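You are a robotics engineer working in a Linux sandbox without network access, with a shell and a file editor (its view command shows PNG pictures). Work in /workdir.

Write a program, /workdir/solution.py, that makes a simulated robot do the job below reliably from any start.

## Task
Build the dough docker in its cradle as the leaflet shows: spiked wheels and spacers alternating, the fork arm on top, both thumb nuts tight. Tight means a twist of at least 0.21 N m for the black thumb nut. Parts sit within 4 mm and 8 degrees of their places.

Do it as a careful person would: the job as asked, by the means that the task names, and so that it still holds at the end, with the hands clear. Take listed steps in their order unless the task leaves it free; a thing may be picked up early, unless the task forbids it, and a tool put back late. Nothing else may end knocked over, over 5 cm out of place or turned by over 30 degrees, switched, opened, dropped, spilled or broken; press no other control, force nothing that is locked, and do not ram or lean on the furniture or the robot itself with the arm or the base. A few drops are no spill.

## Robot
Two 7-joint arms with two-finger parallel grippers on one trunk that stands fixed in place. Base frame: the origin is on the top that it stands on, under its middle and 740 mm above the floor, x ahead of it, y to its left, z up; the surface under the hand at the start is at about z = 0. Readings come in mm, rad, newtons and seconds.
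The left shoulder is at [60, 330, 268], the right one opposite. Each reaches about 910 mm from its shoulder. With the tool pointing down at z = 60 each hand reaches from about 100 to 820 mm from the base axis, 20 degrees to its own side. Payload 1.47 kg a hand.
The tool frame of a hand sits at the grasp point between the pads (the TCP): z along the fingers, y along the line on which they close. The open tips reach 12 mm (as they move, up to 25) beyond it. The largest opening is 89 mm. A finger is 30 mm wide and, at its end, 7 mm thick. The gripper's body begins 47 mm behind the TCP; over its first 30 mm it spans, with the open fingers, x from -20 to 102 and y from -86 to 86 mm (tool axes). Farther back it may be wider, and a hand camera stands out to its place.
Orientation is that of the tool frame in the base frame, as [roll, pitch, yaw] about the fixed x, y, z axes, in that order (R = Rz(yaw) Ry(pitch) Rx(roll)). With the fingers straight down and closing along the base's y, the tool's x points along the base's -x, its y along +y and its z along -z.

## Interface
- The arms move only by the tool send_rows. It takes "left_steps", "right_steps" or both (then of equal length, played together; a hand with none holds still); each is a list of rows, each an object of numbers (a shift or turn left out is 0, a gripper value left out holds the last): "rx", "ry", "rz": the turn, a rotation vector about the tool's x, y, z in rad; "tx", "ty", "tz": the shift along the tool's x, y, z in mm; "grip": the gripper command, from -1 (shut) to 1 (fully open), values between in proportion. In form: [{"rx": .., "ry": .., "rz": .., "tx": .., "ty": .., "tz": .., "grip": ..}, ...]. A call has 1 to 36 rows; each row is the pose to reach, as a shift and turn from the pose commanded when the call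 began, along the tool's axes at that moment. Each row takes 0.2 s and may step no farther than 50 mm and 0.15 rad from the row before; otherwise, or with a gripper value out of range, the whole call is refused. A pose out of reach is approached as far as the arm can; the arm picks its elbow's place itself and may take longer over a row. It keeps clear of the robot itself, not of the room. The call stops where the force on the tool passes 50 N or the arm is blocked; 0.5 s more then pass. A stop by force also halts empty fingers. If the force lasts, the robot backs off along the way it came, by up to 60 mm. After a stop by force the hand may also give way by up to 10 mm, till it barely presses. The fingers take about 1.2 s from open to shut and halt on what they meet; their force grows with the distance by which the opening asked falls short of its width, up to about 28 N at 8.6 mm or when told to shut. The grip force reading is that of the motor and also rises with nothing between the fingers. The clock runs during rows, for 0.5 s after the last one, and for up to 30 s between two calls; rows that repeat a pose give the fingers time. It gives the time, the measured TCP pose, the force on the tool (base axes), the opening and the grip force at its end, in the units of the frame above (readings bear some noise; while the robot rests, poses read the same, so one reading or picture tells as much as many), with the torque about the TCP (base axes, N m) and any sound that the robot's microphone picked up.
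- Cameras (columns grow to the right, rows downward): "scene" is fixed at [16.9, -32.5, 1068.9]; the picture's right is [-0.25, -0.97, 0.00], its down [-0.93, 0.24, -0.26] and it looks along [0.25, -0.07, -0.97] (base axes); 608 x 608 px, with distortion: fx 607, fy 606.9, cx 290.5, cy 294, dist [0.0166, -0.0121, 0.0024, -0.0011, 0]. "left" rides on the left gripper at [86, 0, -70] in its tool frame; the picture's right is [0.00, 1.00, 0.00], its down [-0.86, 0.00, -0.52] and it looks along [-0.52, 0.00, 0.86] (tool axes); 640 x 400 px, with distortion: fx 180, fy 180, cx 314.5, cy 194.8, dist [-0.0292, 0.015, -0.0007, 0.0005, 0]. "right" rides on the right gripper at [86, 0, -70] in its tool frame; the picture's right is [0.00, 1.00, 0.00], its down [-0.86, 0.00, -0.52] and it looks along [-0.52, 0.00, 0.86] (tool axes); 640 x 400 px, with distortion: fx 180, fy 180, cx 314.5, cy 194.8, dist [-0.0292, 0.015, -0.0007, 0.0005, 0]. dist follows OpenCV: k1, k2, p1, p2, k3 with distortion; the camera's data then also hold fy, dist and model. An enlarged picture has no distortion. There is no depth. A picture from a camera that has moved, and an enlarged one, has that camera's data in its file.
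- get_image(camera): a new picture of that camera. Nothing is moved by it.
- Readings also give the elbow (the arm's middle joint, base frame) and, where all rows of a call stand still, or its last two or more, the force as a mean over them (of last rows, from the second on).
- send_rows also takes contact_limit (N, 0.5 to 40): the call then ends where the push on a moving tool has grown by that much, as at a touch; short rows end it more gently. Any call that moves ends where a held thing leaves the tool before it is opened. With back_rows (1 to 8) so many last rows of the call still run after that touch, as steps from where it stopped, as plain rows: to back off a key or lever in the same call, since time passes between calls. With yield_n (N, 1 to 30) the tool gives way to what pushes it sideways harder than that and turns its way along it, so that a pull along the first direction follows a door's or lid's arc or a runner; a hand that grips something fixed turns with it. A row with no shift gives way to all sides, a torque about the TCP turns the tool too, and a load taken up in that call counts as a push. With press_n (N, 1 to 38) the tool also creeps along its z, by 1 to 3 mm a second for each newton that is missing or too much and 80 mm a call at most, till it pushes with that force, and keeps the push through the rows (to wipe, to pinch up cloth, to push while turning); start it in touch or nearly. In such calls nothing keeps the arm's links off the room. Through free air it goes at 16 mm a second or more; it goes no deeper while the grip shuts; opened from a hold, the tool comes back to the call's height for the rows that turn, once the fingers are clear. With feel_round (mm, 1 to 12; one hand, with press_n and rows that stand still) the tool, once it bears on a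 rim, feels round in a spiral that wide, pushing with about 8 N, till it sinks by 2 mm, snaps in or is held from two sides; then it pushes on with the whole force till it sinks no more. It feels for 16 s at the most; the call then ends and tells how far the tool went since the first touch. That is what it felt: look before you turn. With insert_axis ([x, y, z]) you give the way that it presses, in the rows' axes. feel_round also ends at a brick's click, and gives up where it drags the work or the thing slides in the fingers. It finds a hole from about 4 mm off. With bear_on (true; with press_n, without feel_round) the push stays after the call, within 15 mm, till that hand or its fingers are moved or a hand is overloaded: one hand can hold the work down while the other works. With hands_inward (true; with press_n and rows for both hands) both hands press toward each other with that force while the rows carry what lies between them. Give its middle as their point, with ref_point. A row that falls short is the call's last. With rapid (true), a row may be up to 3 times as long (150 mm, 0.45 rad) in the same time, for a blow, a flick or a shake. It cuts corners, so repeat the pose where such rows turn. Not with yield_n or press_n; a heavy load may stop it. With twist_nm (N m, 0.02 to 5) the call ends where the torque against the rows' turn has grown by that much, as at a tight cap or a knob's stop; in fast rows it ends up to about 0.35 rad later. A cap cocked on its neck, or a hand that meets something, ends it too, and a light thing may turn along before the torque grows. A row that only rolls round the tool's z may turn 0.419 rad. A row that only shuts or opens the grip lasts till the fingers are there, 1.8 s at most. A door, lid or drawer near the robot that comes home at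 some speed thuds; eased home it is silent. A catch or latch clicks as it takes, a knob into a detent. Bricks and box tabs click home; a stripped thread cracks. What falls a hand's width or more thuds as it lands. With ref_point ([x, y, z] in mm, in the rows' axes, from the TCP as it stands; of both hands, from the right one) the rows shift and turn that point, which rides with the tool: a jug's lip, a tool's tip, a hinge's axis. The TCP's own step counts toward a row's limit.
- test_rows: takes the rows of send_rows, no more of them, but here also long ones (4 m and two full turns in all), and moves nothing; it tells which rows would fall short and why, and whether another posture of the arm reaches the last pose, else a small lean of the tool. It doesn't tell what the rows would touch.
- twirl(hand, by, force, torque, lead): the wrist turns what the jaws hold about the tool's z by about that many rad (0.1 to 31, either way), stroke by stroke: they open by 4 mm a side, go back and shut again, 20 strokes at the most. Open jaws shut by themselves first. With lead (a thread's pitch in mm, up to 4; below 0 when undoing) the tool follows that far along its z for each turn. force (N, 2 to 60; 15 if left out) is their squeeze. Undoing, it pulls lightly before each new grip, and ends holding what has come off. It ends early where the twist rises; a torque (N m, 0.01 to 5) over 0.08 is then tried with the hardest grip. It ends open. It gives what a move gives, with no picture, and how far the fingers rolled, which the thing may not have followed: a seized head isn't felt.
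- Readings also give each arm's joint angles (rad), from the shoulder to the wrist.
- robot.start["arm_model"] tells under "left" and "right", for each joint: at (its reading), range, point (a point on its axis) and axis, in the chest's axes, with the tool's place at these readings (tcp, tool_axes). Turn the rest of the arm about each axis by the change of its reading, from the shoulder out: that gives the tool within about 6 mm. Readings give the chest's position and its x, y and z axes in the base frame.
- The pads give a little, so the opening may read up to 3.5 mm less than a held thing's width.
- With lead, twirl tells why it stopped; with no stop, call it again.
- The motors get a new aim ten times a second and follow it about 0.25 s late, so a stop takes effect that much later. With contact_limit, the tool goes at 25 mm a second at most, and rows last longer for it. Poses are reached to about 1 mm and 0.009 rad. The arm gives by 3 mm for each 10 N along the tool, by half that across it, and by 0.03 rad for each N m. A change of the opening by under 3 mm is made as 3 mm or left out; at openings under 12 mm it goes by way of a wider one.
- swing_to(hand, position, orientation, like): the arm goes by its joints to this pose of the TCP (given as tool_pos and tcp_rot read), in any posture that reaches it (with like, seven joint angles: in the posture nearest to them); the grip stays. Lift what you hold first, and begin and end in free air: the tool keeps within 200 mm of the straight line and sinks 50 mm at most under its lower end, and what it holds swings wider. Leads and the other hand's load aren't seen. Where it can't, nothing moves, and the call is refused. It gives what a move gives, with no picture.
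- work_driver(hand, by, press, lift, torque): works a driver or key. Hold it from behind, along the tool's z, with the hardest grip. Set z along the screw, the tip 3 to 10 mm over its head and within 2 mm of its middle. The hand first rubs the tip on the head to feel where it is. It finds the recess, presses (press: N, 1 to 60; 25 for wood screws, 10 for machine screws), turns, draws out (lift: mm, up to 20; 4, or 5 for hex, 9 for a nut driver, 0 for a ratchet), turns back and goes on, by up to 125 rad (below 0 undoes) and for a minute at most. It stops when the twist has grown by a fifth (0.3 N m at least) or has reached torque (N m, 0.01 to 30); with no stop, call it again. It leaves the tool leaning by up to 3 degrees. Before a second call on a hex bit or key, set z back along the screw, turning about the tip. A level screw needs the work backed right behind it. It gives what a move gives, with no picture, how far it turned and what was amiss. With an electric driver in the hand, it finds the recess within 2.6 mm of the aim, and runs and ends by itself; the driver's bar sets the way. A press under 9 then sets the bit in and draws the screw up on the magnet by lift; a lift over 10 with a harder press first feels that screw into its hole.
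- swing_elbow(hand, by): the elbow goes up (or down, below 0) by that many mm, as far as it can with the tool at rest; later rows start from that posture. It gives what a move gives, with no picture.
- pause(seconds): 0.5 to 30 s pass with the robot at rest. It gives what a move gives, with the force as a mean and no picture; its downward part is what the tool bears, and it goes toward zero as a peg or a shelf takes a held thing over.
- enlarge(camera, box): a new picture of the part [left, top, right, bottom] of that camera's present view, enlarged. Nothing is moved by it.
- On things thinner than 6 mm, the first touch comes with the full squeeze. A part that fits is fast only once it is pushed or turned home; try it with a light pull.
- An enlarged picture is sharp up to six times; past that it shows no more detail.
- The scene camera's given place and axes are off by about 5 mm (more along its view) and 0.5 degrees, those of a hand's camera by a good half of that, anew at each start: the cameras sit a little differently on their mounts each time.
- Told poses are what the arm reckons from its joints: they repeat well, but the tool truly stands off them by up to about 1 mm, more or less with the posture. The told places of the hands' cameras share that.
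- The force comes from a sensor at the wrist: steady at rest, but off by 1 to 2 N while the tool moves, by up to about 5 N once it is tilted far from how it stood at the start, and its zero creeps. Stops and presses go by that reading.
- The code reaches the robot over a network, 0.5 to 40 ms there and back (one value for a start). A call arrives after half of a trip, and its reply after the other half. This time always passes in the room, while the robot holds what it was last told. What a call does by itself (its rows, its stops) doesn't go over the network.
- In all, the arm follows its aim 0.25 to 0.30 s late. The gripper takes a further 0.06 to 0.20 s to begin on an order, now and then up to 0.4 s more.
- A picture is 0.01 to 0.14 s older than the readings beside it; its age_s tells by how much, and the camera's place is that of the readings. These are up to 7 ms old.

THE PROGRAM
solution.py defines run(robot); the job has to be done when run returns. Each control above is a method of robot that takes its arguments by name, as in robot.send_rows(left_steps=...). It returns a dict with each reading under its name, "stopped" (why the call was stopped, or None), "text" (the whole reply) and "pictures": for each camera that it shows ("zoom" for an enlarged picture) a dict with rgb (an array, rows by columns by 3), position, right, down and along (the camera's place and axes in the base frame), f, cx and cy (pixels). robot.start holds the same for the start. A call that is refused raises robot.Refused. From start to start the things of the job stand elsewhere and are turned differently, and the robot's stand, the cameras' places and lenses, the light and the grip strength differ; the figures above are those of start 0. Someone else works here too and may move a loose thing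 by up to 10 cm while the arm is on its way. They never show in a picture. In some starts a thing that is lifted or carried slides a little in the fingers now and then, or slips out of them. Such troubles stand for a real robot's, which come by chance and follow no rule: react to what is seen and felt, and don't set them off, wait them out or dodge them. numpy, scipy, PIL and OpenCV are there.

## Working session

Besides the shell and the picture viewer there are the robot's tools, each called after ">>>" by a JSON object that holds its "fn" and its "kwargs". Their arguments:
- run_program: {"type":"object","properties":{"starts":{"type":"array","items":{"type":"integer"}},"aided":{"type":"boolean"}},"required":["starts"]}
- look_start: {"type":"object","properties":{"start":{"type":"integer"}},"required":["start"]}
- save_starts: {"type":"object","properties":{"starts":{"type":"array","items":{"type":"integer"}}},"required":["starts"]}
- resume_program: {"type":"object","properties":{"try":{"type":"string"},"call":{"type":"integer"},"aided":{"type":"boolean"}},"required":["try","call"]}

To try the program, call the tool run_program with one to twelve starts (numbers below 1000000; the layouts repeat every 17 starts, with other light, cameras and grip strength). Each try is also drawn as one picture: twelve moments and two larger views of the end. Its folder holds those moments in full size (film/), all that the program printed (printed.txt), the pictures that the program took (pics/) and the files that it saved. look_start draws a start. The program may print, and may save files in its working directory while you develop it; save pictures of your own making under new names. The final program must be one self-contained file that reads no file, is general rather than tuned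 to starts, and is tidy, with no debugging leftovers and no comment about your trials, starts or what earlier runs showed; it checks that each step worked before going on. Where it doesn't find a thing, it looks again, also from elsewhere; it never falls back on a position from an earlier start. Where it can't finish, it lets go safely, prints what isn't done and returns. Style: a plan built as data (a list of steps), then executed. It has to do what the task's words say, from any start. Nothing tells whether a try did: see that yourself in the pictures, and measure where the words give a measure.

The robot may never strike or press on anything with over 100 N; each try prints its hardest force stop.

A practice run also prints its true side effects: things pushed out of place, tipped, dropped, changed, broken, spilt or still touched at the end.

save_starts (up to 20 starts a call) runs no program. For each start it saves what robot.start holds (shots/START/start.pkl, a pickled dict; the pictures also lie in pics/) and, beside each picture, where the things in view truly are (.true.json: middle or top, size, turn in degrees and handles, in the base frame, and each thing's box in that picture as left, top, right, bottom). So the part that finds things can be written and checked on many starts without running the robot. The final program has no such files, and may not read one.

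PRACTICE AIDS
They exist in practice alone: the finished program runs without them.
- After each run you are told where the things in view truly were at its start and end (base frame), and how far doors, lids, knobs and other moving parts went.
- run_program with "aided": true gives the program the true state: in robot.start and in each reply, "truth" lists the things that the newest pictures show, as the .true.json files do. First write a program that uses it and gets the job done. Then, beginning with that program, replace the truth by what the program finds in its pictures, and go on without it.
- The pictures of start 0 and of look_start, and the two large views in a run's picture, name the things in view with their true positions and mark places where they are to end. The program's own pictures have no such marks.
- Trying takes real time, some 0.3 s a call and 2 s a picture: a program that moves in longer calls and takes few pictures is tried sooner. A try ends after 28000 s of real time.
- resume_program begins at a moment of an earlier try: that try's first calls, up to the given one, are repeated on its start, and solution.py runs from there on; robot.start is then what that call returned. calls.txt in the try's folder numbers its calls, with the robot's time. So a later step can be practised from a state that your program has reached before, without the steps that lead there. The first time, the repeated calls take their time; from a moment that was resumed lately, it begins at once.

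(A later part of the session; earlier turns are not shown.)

View /workdir/v/a.png

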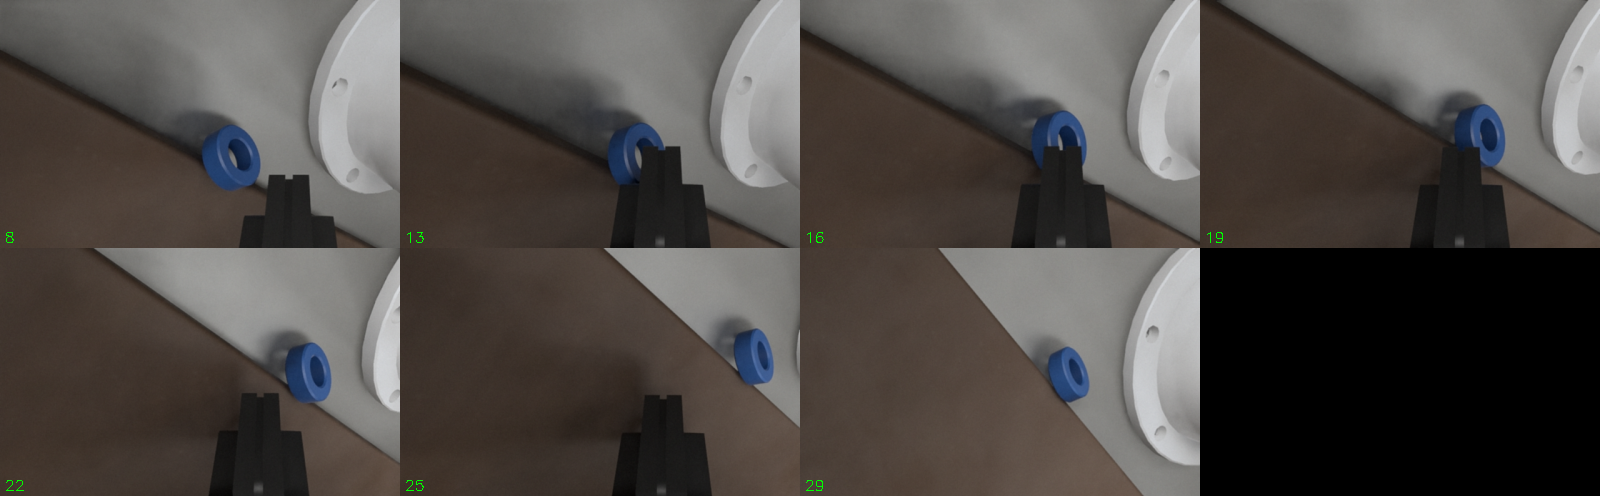

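```bash
cd /workdir && wc -l src/*.py && cat src/a_base.py src/b_shapes.py src/c_parts.py
```

```text
  111 src/a_base.py
  100 src/b_shapes.py
  150 src/c_parts.py
  140 src/d_view.py
  193 src/e_fit.py
  261 src/f_arm.py
  226 src/g_pilot.py
  170 src/h_scout.py
  417 src/i_fitter.py
   29 src/j_plan.py
 1797 total
"""Builds the dough docker in its cradle: frame, wheels and spacers, fork arm, thumb nuts.

Lengths are in mm, angles in rad, poses are 4 x 4 matrices in the base frame.
"""
import contextlib
import copy
import functools
import itertools
import math
from dataclasses import dataclass

import cv2
import numpy as np
from scipy import ndimage
from scipy.spatial.transform import Rotation

# ---------------------------------------------------------------- geometry

UP = np.array([0.0, 0.0, 1.0])


class Trouble(Exception):
    """A step did not work out."""


class NoWay(Trouble):
    """An arm cannot get there, and has not tried to."""


def wrap(angle, period=2 * math.pi):
    return (angle + period / 2) % period - period / 2


def unit(vector):
    return vector / np.linalg.norm(vector, axis=-1, keepdims=True)


def pose(position=(0, 0, 0), turn=(0, 0, 0)):
    """A pose from a position and a rotation vector."""
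    result = np.eye(4)
    result[:3, :3] = cv2.Rodrigues(np.array(turn, float))[0]
    result[:3, 3] = position
    return result


def upright(position, yaw=0.0):
    return pose(position, (0, 0, yaw))


def shifted(frame, shift):
    result = frame.copy()
    result[:3, 3] += shift
    return result


def turn_of(frame):
    return Rotation.from_matrix(frame[:3, :3]).as_rotvec()


def yaw_of(frame):
    return math.atan2(frame[1, 0], frame[0, 0])


def tilt_of(frame):
    return math.acos(np.clip(frame[2, 2], -1, 1))


def apply(frame, points):
    return np.asarray(points, float) @ frame[:3, :3].T + frame[:3, 3]


def inverse(frame):
    return np.linalg.inv(frame)


def tool_pose(position, heading, lean=0.0):
    """Fingers down, the camera looking toward `heading`; a lean above 0 raises the camera."""
    return upright(position, heading) @ np.diag([-1.0, 1.0, -1.0, 1.0]) @ pose(turn=(0, lean, 0))


def heading_of(tool):
    return math.atan2(-tool[0, 1], tool[1, 1])


def twist_between(start, end):
    """The shift and the rotation vector that lead from one pose to another, in the first one's axes."""
    change = inverse(start) @ end
    return np.array([change[:3, 3], turn_of(change)])


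def between(start, end, pace):
    """Poses along the straight way from one pose to another, at most `pace` mm apart."""
    twist = twist_between(start, end)
    count = max(math.ceil(max(np.linalg.norm(twist, axis=1) * (1, 200)) / pace), 1)
    return [start @ pose(*twist * (index + 1) / count) for index in range(count)]


def level_distance(one, other):
    return math.hypot(one[0] - other[0], one[1] - other[1])


def grid(*axes):
    """All points of the lattice spanned by the given coordinates."""
    return np.stack(np.meshgrid(*axes, indexing="ij"), -1).reshape(-1, len(axes)).astype(float)


def compass(angles):
    angles = np.asarray(angles, float)
    return np.stack([np.cos(angles), np.sin(angles), np.zeros_like(angles)], -1)


# ---------------------------------------------------------------- solids and their edges

@dataclass
class Solid:
    """A box, or a cylinder about its z, given by its middle's pose and its half sizes."""
    frame: np.ndarray
    half: np.ndarray
    round: bool = False

    def at(self, frame):
        return Solid(frame @ self.frame, self.half, self.round)

    def local(self, points):
        return (points - self.frame[:3, 3]) @ self.frame[:3, :3]

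    def distance(self, points):
        """The points' distances from the surface, below 0 inside."""
        local = np.abs(self.local(points))
        if self.round:
            local = np.stack([np.hypot(local[..., 0], local[..., 1]), local[..., 2]], -1)
        over = local - self.half[-local.shape[-1]:]
        return np.linalg.norm(np.maximum(over, 0), axis=-1) + np.minimum(over.max(-1), 0)

    def hides(self, eye, points, swell):
        """Which points lie behind this solid, grown by `swell`, as seen from the eye."""
        start = self.local(eye)
        way = self.local(points) - start + 1e-9
        half = self.half + swell
        near, far = np.sort([(-half - start) / way, (half - start) / way], axis=0)
        enter, leave = np.maximum(near.max(-1), 0), np.minimum(far.min(-1), 1)
        if self.round:
            square = (way[:, :2] ** 2).sum(-1)
            middle = -(way[:, :2] @ start[:2]) / square
            spread = np.sqrt(np.maximum(middle ** 2 - (start[:2] @ start[:2] - half[0] ** 2) / square, 0))
            enter, leave = np.maximum(enter, middle - spread), np.minimum(leave, middle + spread)
        return enter < leave

    def skin(self, spacing):
        """Points spread over the surface."""
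        counts = np.ceil(2 * self.half / spacing).astype(int) + 1
        points = grid(*(np.linspace(-1, 1, count) for count in counts))
        points = points[np.abs(points).max(1) == 1]
        if self.round:
            points[:, :2] /= np.maximum(np.linalg.norm(points[:, :2], axis=1, keepdims=True), 1)
        return apply(self.frame, points * self.half)


def box(x, y, z):
    spans = np.sort(np.array([x, y, z], float))
    return Solid(pose(spans.mean(1)), (spans[:, 1] - spans[:, 0]) / 2)


def cylinder(radius, z, frame=np.eye(4)):
    return Solid(frame @ pose((0, 0, np.mean(z))), np.array([radius, radius, (z[1] - z[0]) / 2]), True)


def rod(start, end, radius):
    way = end - start
    turn = unit(np.cross(UP, way) + 1e-9) * math.acos(unit(way)[2])
    return cylinder(radius, (0, np.linalg.norm(way)), pose(start, turn))


def is_clear(points, solids, margin=0.3):
    """Whether all the points keep a margin from all the solids."""
    few = points[::max(len(points) // 400, 1)]
    middle = few.mean(0)
    radius = np.linalg.norm(few - middle, axis=1).max()
    return not any(solid.distance(middle) < radius + margin + 30 and solid.distance(few).min() < margin + 30
                   and solid.distance(points).min() < margin for solid in solids)


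# A sample of an edge is a row of seven: a point, the edge's direction there and a radius. With a
# radius the point lies on the axis of something round, whose outline shows that far beside it.

def ring(radius, z, count=24):
    angles = np.arange(count) * 2 * math.pi / count
    return np.column_stack([radius * compass(angles) + z * UP, compass(angles + math.pi / 2), np.zeros(count)])


def stroke(start, end, count, radii=(0, 0)):
    start, end = np.array(start, float), np.array(end, float)
    parts = (np.arange(count)[:, None] + 0.5) / count
    return np.column_stack([start + parts * (end - start), np.tile(unit(end - start), (count, 1)),
                            radii[0] + parts * (radii[1] - radii[0])])


def flanks(start, end, radii, count):
    return np.vstack([stroke(start, end, count, side * np.array(radii)) for side in (1, -1)])


def rectangle(x, y, z, counts):
    corners = [(x[0], y[0], z), (x[1], y[0], z), (x[1], y[1], z), (x[0], y[1], z)]
    return np.vstack([stroke(corners[side - 1], corners[side], counts[1 - side % 2]) for side in range(4)])


def placed(frame, *edges):
    edges = np.vstack(edges)
    return np.column_stack([apply(frame, edges[:, :3]), edges[:, 3:6] @ frame[:3, :3].T, edges[:, 6]])


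# ---------------------------------------------------------------- the parts

@dataclass(eq=False)
class Shape:
    """What a kind of thing looks like and how much room it takes, in its own frame."""
    name: str
    solids: list                # hide its own edges
    edges: np.ndarray
    count: int = 1
    rim: list = ()              # take up room as well
    holder: list = ()           # what it stands on at first
    period: float = 2 * math.pi  # it looks the same after this turn about z; 0 for any turn
    reversible: bool = False
    face: float = None          # the height of the edges that give it away from above
    tint: str = None            # the colour that gives it away
    floors: tuple = ()          # heights that it may rest on
    tilts: tuple = ()           # tilts, in degrees, that it may rest at
    width: float = 0.0          # between the jaws
    grip: np.ndarray = None     # the tool's axes in an upright grasp, at the point held
    styles: tuple = ((3.0, 0.0),)   # grasps to fit it with: how far the tips reach past that point, and the lean

    def __post_init__(self):
        self.bulk = [*self.solids, *self.rim]
        self.hull = np.vstack([solid.skin(max(solid.half) / 4) for solid in self.bulk])
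        self.size = float(np.linalg.norm(self.hull, axis=1).max())
        self.turns = np.arange(0, 2 * math.pi - 0.01, self.period or math.pi / 12)
        if self.grip is None:
            self.grip = tool_pose(0, 0.0)

    def foot(self, frame):
        """The height of its lowest point in that pose."""
        return float(apply(frame, self.hull)[:, 2].min())

    def gap(self, frame):
        """How far it hovers, in that pose, above the nearest of its floors."""
        return min((self.foot(frame) - floor for floor in self.floors), key=abs)


BOARD_TOP = 14.0
AXLE, POST = pose((-85, 0, 0)), pose((-25, 0, 0))
COLLAR_TOP, SHOULDER, STUD_TOP, HANDLE_HEIGHT = 11.0, 137.6, 154.6, 74.0
SEAT = pose((55, 0, 0))
POCKET_DEPTH = 8.0
LEAFLET = Solid(pose((258, 272, 113), (0, 0.53, 0)), np.array([15.0, 225, 155]))    # from the board's middle


def model_frame():
    handle = pose((0, 0, HANDLE_HEIGHT), (0, math.pi / 2, 0))
    solids = [box((-100, -10), (-13, 13), (0, 7.2)), cylinder(10.5, (0, COLLAR_TOP), AXLE),
              cylinder(13.5, (1, 96), handle), cylinder(9.5, (-3, 100), handle), cylinder(5, (-25, 0), handle)]
    edges = [rectangle((-99.5, -10.5), (-12.5, 12.5), 7.6, (10, 5)), placed(AXLE, ring(10.5, COLLAR_TOP, 16)),
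             placed(handle, flanks((0, 0, 3), (0, 0, 94), (13.5, 13.5), 10), ring(13.5, 1, 16), ring(13.5, 96, 16))]
    for column, radius in ((AXLE, 6.0), (POST, 7.0)):
        solids += [cylinder(radius, (0, SHOULDER - 1), column), cylinder(3, (SHOULDER - 1, STUD_TOP - 1), column)]
        edges.append(placed(column, flanks((0, 0, 15), (0, 0, 134), (radius, radius), 8), ring(2, STUD_TOP, 16),
                            flanks((0, 0, 140), (0, 0, 153), (3, 3), 3), ring(radius, SHOULDER - 1, 16),
                            ring(radius - 1, SHOULDER, 16)))
    stand = [box((-115, 90), (-80, 25), (-4, 0)), box((58, 78), (-14, 14), (0, 60))]
    studs = [cylinder(3.5, (SHOULDER - 1, STUD_TOP), column) for column in (AXLE, POST)]
    return Shape("frame", solids, np.vstack(edges), rim=studs, holder=stand, tint="blue", floors=(18, 23, BOARD_TOP),
                 width=27.0, grip=tool_pose((8, 0, 78), 0.0), styles=((13.0, 0.58), (13.0, 0.3), (13.0, 0.8), (13.0, 0.16)))


def model_cradle():
    """The cradle, with the middle of its pocket's floor as the origin."""
    rest = (112.3, 127.3)
    solids = [box((-90.2, 159.8), (-50, 50), (-9, 0)), box(rest, (-19.7, 19.7), (0, 60))]
    edges = [rectangle((-89.4, 159.0), (-49.2, 49.2), 0, (14, 7))]
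    for side in (1, -1):
        solids += [box((-52, 52), (14 * side, 20 * side), (0, POCKET_DEPTH)),
                   box((46 * side, 52 * side), (-20, 20), (0, POCKET_DEPTH)),
                   box(rest, (15 * side, 19.7 * side), (60, 74))]
        edges += [rectangle(rest, (15 * side, 19.7 * side), 74, (3, 1)),
                  *(stroke((x, 19.7 * side, 3), (x, 19.7 * side, 71), 6) for x in rest)]
    for length, width in ((51.9, 19.9), (46.0, 14.0)):
        edges += [rectangle((-length, length), (-width, width), z, (12, 6)) for z in (0, 7.8)]
    return Shape("cradle", solids, np.vstack(edges), face=7.8, floors=(BOARD_TOP,))


def model_wheel():
    spike = np.vstack([flanks((18.5, 0, 0), (26, 0, 0), (3.2, 2.3), 2), stroke((28.5, -1, 0), (28.5, 1, 0), 1)])
    edges = [ring(17, 4.3), ring(6.5, 4.3, 16), *(placed(upright(0, k * math.pi / 6), spike) for k in range(12))]
    peg = [box((-30, 30), (-30, 30), (-17, -13)), cylinder(10, (-13, -5)), cylinder(5.5, (-5, 5))]
    return Shape("spiked wheel", [cylinder(17, (-4.3, 4.3))], np.vstack(edges), 7,
                 rim=[cylinder(28.5, (-2, 2)), cylinder(16, (-5, 5))], holder=peg, period=math.pi / 6,
                 reversible=True, face=0.0, floors=(26, BOARD_TOP, 0), tilts=(15, 30, 50), width=54.7,
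                 grip=tool_pose(0, math.pi / 12), styles=((5.0, 0.0), (3.0, 0.0)))


def model_spacer():
    edges = [flanks((0, 0, -3.8), (0, 0, 3.8), (12.5, 12.5), 3)]
    for z in (3.8, -3.8):
        edges += [ring(12.5, z), ring(6.5, z, 16)]
    return Shape("spacer", [cylinder(12.5, (-3.8, 3.8))], np.vstack(edges), 6, rim=[cylinder(11.8, (-4.5, 4.5))],
                 period=0, reversible=True, tint="blue", floors=(BOARD_TOP, 0), tilts=(22, 45, 68, 90), width=25.0)


def model_fork():
    edges = [rectangle((-44.6, 44.6), (-12.6, 12.6), 3, (10, 4)),
             *(placed(pose((x, 0, 0)), ring(4, 3, 20)) for x in (-30, 30))]
    rails = [box((x - 3, x + 3), (-19, 19), (-11, -3)) for x in (-15, 15)]
    return Shape("fork arm", [box((-45, 45), (-13, 13), (-3, 3))], np.vstack(edges), holder=rails, period=math.pi,
                 reversible=True, face=3.0, floors=(26, BOARD_TOP, 0), tilts=(15, 30), width=26.0,
                 styles=((2.0, 0.0),))


def model_nut():
    edges = [ring(14.4, 9), ring(4, 9, 16), ring(14.8, -3.2), flanks((0, 0, -3), (0, 0, 8), (14.8, 14.8), 4),
             ring(6.8, -9, 16), flanks((0, 0, -9), (0, 0, -4), (7, 7), 2)]
    return Shape("thumb nut", [cylinder(14.4, (-3.2, 9)), cylinder(6.8, (-9, -3))], np.vstack(edges), 2, period=0,
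                 face=9.0, tint="dark", floors=(BOARD_TOP, 0), tilts=(22, 45, 68, 90, 120, 150, 180), width=30.0,
                 styles=((4.0, 0.0),))


def model_board():
    """The work board, with its top's middle as the origin; its holder is the room around it."""
    room = [box((-900, 900), (-1200, 1400), (-100, -BOARD_TOP)), box((-900, 900), (-900, -565), (-100, 1500)),
            box((365, 900), (-1200, 1400), (-100, 1500)), box((-300, 900), (817, 1400), (-100, 500)),
            cylinder(130, (-20, 30), pose((-15, 717, 0))), LEAFLET]
    return Shape("board", [box((-160, 160), (-440, 440), (-BOARD_TOP, 0))],
                 rectangle((-160, 160), (-440, 440), 0, (20, 50)), holder=room)


FRAME, CRADLE, WHEEL, SPACER, FORK, NUT, BOARD = (model() for model in (
    model_frame, model_cradle, model_wheel, model_spacer, model_fork, model_nut, model_board))


@dataclass(eq=False)
class Thing:
    """A thing whose pose is known."""
    shape: Shape
    frame: np.ndarray
    width: float = 0.0      # between the jaws, if it is not held the usual way

    def __post_init__(self):
        self.width = self.width or self.shape.width

    @property
    def position(self):
        return self.frame[:3, 3]

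    @property
    def solids(self):
        return [solid.at(self.frame) for solid in self.shape.bulk]

    @property
    def hull(self):
        return apply(self.frame, self.shape.hull)
```

```bash
cd /workdir && cat src/d_view.py src/e_fit.py
```

```text
# ---------------------------------------------------------------- pictures

FAINT_EDGE = 0.08


def camera_frame(picture):
    """The told pose of a picture's camera: x to the right, y down, z along its view."""
    result = np.eye(4)
    axes = np.column_stack([picture["right"], picture["down"], picture["along"]])
    result[:3, :3] = Rotation.from_matrix(axes).as_matrix()
    result[:3, 3] = picture["position"]
    return result


def lookup(image, pixels):
    """An image's values at pixels given in an array of rows by columns by 2."""
    return cv2.remap(image, pixels.astype(np.float32), None, cv2.INTER_LINEAR, borderMode=cv2.BORDER_REPLICATE)


def slant_field(image, sigma):
    """Each pixel's edge normal at twice its angle, as long as the edge is clear (0 to 1)."""
    dx, dy = (cv2.Sobel(image, -1, *order, scale=1 / 8) for order in ((1, 0), (0, 1)))
    xx, yy, xy = (dx * dx).sum(-1), (dy * dy).sum(-1), (dx * dy).sum(-1)
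    faint = (FAINT_EDGE * (image.mean(-1) + 20) / (2 * sigma + 1)) ** 2
    return np.dstack([xx - yy, 2 * xy]) / (xx + yy + faint)[..., None]


def slant(directions):
    """What slant_field holds on a clear edge that runs in the given direction."""
    x, y = unit(directions).T
    return np.column_stack([y * y - x * x, -2 * x * y])


class View:
    """A picture, its camera's pose, and the solids known to stand in front of the camera."""

    def __init__(self, picture, mend=np.eye(4), screens=()):
        self.rgb = picture["rgb"]
        self.frame = camera_frame(picture) @ mend
        self.focal = np.array([picture["f"], picture.get("fy", picture["f"])])
        self.middle = np.array([picture["cx"], picture["cy"]])
        self.distortion = picture.get("dist")
        self.size = np.array(self.rgb.shape[1::-1])
        self.screens = list(screens)
        self.blurred, self.slants = {}, {}

    @property
    def eye(self):
        return self.frame[:3, 3]

    def project(self, points):
        local = (np.asarray(points, float) - self.eye) @ self.frame[:3, :3]
        flat = local[..., :2] / np.maximum(local[..., 2:], 1e-3)
        if self.distortion is not None:
            square = np.minimum((flat ** 2).sum(-1, keepdims=True), 5.0)
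            flat = flat * (1 + self.distortion[0] * square + self.distortion[1] * square ** 2)
        return self.middle + self.focal * flat

    def grain(self, point):
        """The size of a pixel at a point."""
        return max(float((point - self.eye) @ self.frame[:3, 2]), 1.0) / self.focal[0]

    def shows(self, points):
        pixels = self.project(points)
        seen = ((pixels > 3) & (pixels < self.size - 4)).all(-1)
        rays = unit(points - self.eye)
        for screen in self.screens:
            middle = screen.frame[:3, 3] - self.eye
            tangent = middle @ middle - screen.half @ screen.half
            near = seen & (rays @ middle > (math.sqrt(tangent) if tangent > 0 else -np.inf))
            if near.any():
                seen[near] = ~screen.hides(self.eye, points[near], 0.7)
        return seen

    def behind(self, screens):
        """The same view with more solids in front of the camera."""
        view = copy.copy(self)
        view.screens = self.screens + screens
        return view

    def blur(self, pixels):
        """The picture blurred by about that many pixels, and the exact number."""
        sigma = 2 ** (round(2 * math.log2(max(pixels, 0.7))) / 2)
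        if sigma not in self.blurred:
            self.blurred[sigma] = cv2.GaussianBlur(self.rgb.astype(np.float32), (0, 0), sigma)
        return self.blurred[sigma], sigma

    def onto(self, point, height):
        """Where the line of sight through a point meets a height."""
        return self.eye + (point - self.eye) * (height - self.eye[2]) / (point[2] - self.eye[2])

    def from_above(self, xs, ys, height):
        """The picture redrawn on a level lattice (rows along y), and where it is valid."""
        points = grid(xs, ys, [height])
        pixels = self.project(points).reshape(len(xs), len(ys), 2).transpose(1, 0, 2)
        return lookup(self.blur(0)[0], pixels), self.shows(points).reshape(len(xs), len(ys)).T

    def outline(self, shape, frame):
        """The visible edge points of a shape, and the way across the edge at each."""
        edges = placed(frame, shape.edges)
        across = np.cross(edges[:, 3:6], unit(edges[:, :3] - self.eye))
        seen = np.linalg.norm(across, axis=1) > 0.15
        across = unit(across + 1e-9)
        points = edges[:, :3] + across * edges[:, 6:]
        seen &= self.shows(points)
        for solid in shape.solids:
            seen &= ~solid.at(frame).hides(self.eye, points, -0.25)
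        return points, across, seen

    def edges_near(self, points, across, reach):
        """For each point, how far across the likeliest edge lies, and how clear it is from 0 to 1."""
        grain = self.grain(points.mean(0))
        step = max(reach / 8, grain / 2)
        image, sigma = self.blur(0.8 * step / grain)
        offsets = np.arange(-10, 11) * step
        profile = lookup(image, self.project(points[:, None] + across[:, None] * offsets[:, None]))
        slope = np.linalg.norm(profile[:, 2:] - profile[:, :-2], axis=-1)
        contrast = slope * (sigma + 0.5) * grain / step / (profile.mean((1, 2))[:, None] + 20)
        clear = (contrast ** 2 / (contrast ** 2 + FAINT_EDGE ** 2))[:, 1:-1]
        before, here, after = slope[:, :-2], slope[:, 1:-1], slope[:, 2:]
        peaks = (here > before) & (here >= after)
        where = offsets[2:-2] + step * (before - after) / np.minimum(2 * (before + after) - 4 * here, -1e-6)
        merit = peaks * clear * np.sqrt(here) * np.exp(-(offsets[2:-2] / (6 * step)) ** 2)
        best = np.arange(len(points)), merit.argmax(1)
        return (where * peaks)[best], (clear * peaks)[best]

    def agreement(self, shape, frame, shifts, scale):
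        """For each shift of a shape, how well the picture's edges run along its outline, up to 1."""
        points, across, seen = self.outline(shape, frame)
        if seen.sum() < 8:
            return np.zeros(len(shifts))
        points, along = points[seen], np.cross(unit(points - self.eye), across)[seen]
        image, sigma = self.blur(scale / self.grain(frame[:3, 3]))
        if sigma not in self.slants:
            self.slants[sigma] = slant_field(image, sigma)
        wanted = slant(self.project(points + 0.1 * along) - self.project(points))
        found = lookup(self.slants[sigma], self.project(points + shifts[:, None]))
        return np.einsum("spk,pk->s", found, wanted) / max(len(points), 0.3 * len(seen))


# ---------------------------------------------------------------- fitting shapes to pictures

# How far a pose may be off: along and about the thing's own x, y and z.
LYING = np.array([8, 8, 1.5, 0.01, 0.01, 0.2])
ANYHOW = np.array([8, 8, 8, 0.3, 0.3, 0.2])
SETTLED = np.array([3, 3, 0.4, 0.01, 0.01, 0.1])
HELD = np.array([3, 3, 3, 0.08, 0.08, 0.08])
BOARD_PLAY = np.array([15, 15, 0, 0, 0, 0.03])
CAMERA_PLAY = np.array([3, 3, 5, 0.006, 0.006, 0.006])

# The support that earns a closer look, that counts as seen, as clearly seen, and that leaves no doubt.
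HINT, SURE, CLEAR, PLAIN = 0.4, 0.58, 0.72, 0.8
FLAT = (0,)


def fit(shape, frame, views, spread, reach=3.0, camera_spread=np.zeros(6)):
    """Draws a shape onto the edges within reach in the views. With a camera spread it also moves
    their cameras, all by the same step. Returns the shape's pose and that step."""
    scale = np.r_[spread, camera_spread]
    moved, mend = np.zeros(12), np.eye(4)
    for reach in np.r_[np.geomspace(reach, 0.6, 2 + round(2 * math.log2(reach / 0.6))), 0.6]:
        slopes, offsets, weights, tolerances = [], [], [], []
        for view in views:
            points, across, seen = view.outline(shape, frame)
            if seen.sum() < 8:
                continue
            points, across = points[seen], across[seen]
            offset, clear = view.edges_near(points, across, reach)
            twists = []
            for origin in (frame, view.frame):
                normal = across @ origin[:3, :3]
                twists.append(np.hstack([normal, np.cross(apply(inverse(origin), points), normal)]))
            slopes.append(np.hstack([twists[0], -twists[1]]) * scale)
            offsets.append(offset)
            noise = 0.05 + 0.1 * reach + 0.5 * view.grain(frame[:3, 3])
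            weights.append(clear / noise ** 2 * min(1, 25 / len(points)))
            tolerances.append(np.full(len(points), 1.5 * noise + 0.1 * reach))
        if not slopes:
            break
        slopes, offsets, weights, tolerances = map(np.concatenate, (slopes, offsets, weights, tolerances))
        step = np.zeros(12)
        for leniency in (3, 2, 1, 1):
            weighed = slopes.T * weights / (1 + ((offsets - slopes @ step) / (leniency * tolerances)) ** 2) ** 2
            step = np.linalg.solve(weighed @ slopes + np.eye(12), weighed @ offsets - moved)
        moved += step
        own, camera = (pose(*twist) for twist in (step * scale).reshape(2, 2, 3))
        frame, mend = frame @ own, mend @ camera
        for view in views:
            view.frame = view.frame @ camera
    return frame, mend


def support(shape, frame, views):
    """The share of a shape's outline that lies on clear edges which run its way, from 0 to 1."""
    shares = []
    for view in views:
        points, across, seen = view.outline(shape, frame)
        if seen.sum() >= 8:
            offset, clear = view.edges_near(points[seen], across[seen], 0.6)
            grain = view.grain(frame[:3, 3])
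            close = np.mean(clear * np.exp(-(offset / (0.35 + grain)) ** 2))
            along = view.agreement(shape, frame, np.zeros((1, 3)), 0.3)[0]
            shares.append(math.sqrt(max(close * along, 0)))
    return float(np.mean(shares)) if shares else 0.0


def settle_on(shape, guess, view):
    """The support and the pose of a held shape that is about where it is guessed to be."""
    frame = fit(shape, guess, [view], HELD, reach=2.0)[0]
    return support(shape, frame, [view]), frame


def best_match(shape, guesses, shifts, views, spread, tries=4):
    """Tries each guessed pose at each shift and fits the likeliest. Returns support and pose."""
    ranked = []
    for guess in guesses:
        scores = sum(view.agreement(shape, guess, shifts, 1.0) for view in views)
        ranked.append((scores.max(), shifted(guess, shifts[scores.argmax()])))
    ranked.sort(key=lambda entry: -entry[0])
    fitted = [fit(shape, guess, views, spread)[0] for _, guess in ranked[:tries]]
    return max(((support(shape, frame, views), frame) for frame in fitted), key=lambda entry: entry[0])


def level_shifts(radius):
    steps = np.arange(-radius, radius + 0.1, 1.5)
    return grid(steps, steps, [0])


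def stances(shape, spot, view, tilts):
    """Poses in which a shape may rest on the view's line of sight through a spot, turned about like it."""
    yaws = (-0.09, 0, 0.09) if shape.period and tilts == FLAT else (0,)
    for tilt, yaw, floor in itertools.product(np.radians(tilts), yaws, shape.floors):
        for bearing in np.arange(12 if 0 < tilt < 3 else 1) * math.pi / 6:
            frame = pose(turn=tilt * compass(bearing)) @ upright(0, yaw_of(spot) + yaw)
            yield shifted(frame, view.onto(spot[:3, 3], floor - shape.foot(frame)))


def recognise(shape, spot, views, radius=7.5, flat_only=False):
    """The pose of a shape near a spot, lying flat or else in any way, with its support."""
    shifts = level_shifts(radius)
    best = best_match(shape, stances(shape, spot, views[0], FLAT), shifts, views, LYING * (1, 1, 3, 2, 2, 1))
    if best[0] < PLAIN and shape.tilts and not flat_only:
        tilted = best_match(shape, stances(shape, spot, views[0], shape.tilts), shifts, views, ANYHOW, 6)
        if tilted[0] > best[0] + 0.03:
            return tilted
    return best


def outline_spots(shape, view, xs, ys):
    """Poses where the picture, seen from above, has edges like those of the shape's face."""
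    height = shape.floors[0] - shape.foot(np.eye(4))
    image, valid = view.from_above(xs, ys, height + shape.face)
    field = (slant_field(cv2.GaussianBlur(image, (0, 0), 0.8), 1.2) * valid[..., None]).astype(np.float32)
    edges = shape.edges[np.abs(shape.edges[:, 2] - shape.face) < 0.5]
    edges[:, :3] += np.cross(edges[:, 3:6], UP) * edges[:, 6:]
    pitch = xs[1] - xs[0]
    half = math.ceil(np.linalg.norm(edges[:, :2], axis=1).max() / pitch) + 1
    field = np.pad(field, ((half, half), (half, half), (0, 0)))
    span = min(shape.period, math.pi)
    yaws = np.linspace(0, span, max(math.ceil(span * half / 3), 1), endpoint=False)
    best, best_yaw = np.zeros(valid.shape), np.zeros(valid.shape)
    for yaw in yaws:
        turned = placed(upright(0, yaw), edges)
        pattern = np.zeros((2 * half + 1, 2 * half + 1, 2), np.float32)
        columns, rows = np.round(turned[:, :2] / pitch).astype(int).T + half
        np.add.at(pattern, (rows, columns), slant(turned[:, 3:5]) / len(edges))
        score = cv2.matchTemplate(field, pattern, cv2.TM_CCORR)
        best_yaw[score > best] = yaw
        best = np.maximum(best, score)
    rows, columns = np.nonzero((best == ndimage.maximum_filter(best, 25)) & (best > 0.4))
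    order = np.argsort(-best[rows, columns])[:shape.count + 4]
    return [upright((xs[column], ys[row], height), best_yaw[row, column] + turn)
            for row, column in zip(rows[order], columns[order]) for turn in (0, math.pi)[:1 + (shape.period > span)]]


def blueness(rgb):
    return (rgb[..., 2] - rgb[..., 0]) / (rgb[..., 2] + rgb[..., 0] + 20)


def tint_spots(shape, view, xs, ys):
    """Poses where the picture has a patch of the shape's colour and of about its size."""
    height = 18 + HANDLE_HEIGHT if shape is FRAME else BOARD_TOP + 11
    image, valid = view.from_above(xs, ys, height)
    if shape.tint == "blue":
        mask = blueness(image) > 0.17
    else:
        red = image[..., 0].astype(np.uint8)
        mask = red < 0.72 * cv2.medianBlur(red, 71)
    mask = ndimage.binary_opening(ndimage.binary_fill_holes(mask & valid), iterations=2)
    labels, count = ndimage.label(mask)
    spots = []
    for index in range(1, count + 1):
        rows, columns = np.nonzero(labels == index)
        points = np.column_stack([xs[columns], ys[rows], np.full(len(rows), height)])
        area = len(points) * (xs[1] - xs[0]) ** 2
        if shape is FRAME and area > 1500:
            long_way = np.linalg.eigh(np.cov(points[:, :2].T))[1][:, 1]
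            for turn in (0, math.pi):
                yaw = math.atan2(long_way[1], long_way[0]) + turn
                spots.append(upright(points.mean(0), yaw) @ pose((-48.5, 0, -HANDLE_HEIGHT)))
        elif shape is not FRAME and 120 < area < 2000:
            spots.append(pose(points.mean(0)))
    return spots


def spots(shape, view, area):
    """Poses worth trying for a shape in the part of the picture that shows an area."""
    xs, ys = (np.arange(values.min(), values.max(), 1.2) for values in area.T[:2])
    return ((outline_spots(shape, view, xs, ys) if shape.face is not None else [])
            + (tint_spots(shape, view, xs, ys) if shape.tint else []))


def board_pose(views):
    """The pose of the board-sized rectangle that holds the most brown, or None if there is too little."""
    pitch = 5.0
    xs, ys, offsets = np.arange(0, 800, pitch), np.arange(-1000, 1000, pitch), np.arange(-550, 551, pitch)
    brown = np.zeros((len(ys), len(xs)), np.float32)
    for view in views:
        image, valid = view.from_above(xs, ys, BOARD_TOP)
        redness = (image[..., 0] - image[..., 1]) / (image[..., 0] + image[..., 1] + 10)
        if valid.any():
            brown[valid & (redness > np.percentile(redness[valid], 30) + 0.04)] = 1
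    options = []
    for yaw in np.radians(np.arange(-30, 31, 1.5)):
        outside = BOARD.solids[0].at(upright(0, yaw)).distance(grid(offsets, offsets, [-1]))
        pattern = (2.0 * (outside < 0) - (outside < 40)).reshape(len(offsets), -1).T
        score = cv2.filter2D(brown, -1, pattern / (outside < 0).sum(), borderType=cv2.BORDER_CONSTANT)
        row, column = np.unravel_index(score.argmax(), score.shape)
        options.append((score.max(), upright((xs[column], ys[row], BOARD_TOP), yaw)))
    score, frame = max(options, key=lambda option: option[0])
    return fit(BOARD, frame, views, BOARD_PLAY, reach=25)[0] if score > 0.3 else None
```

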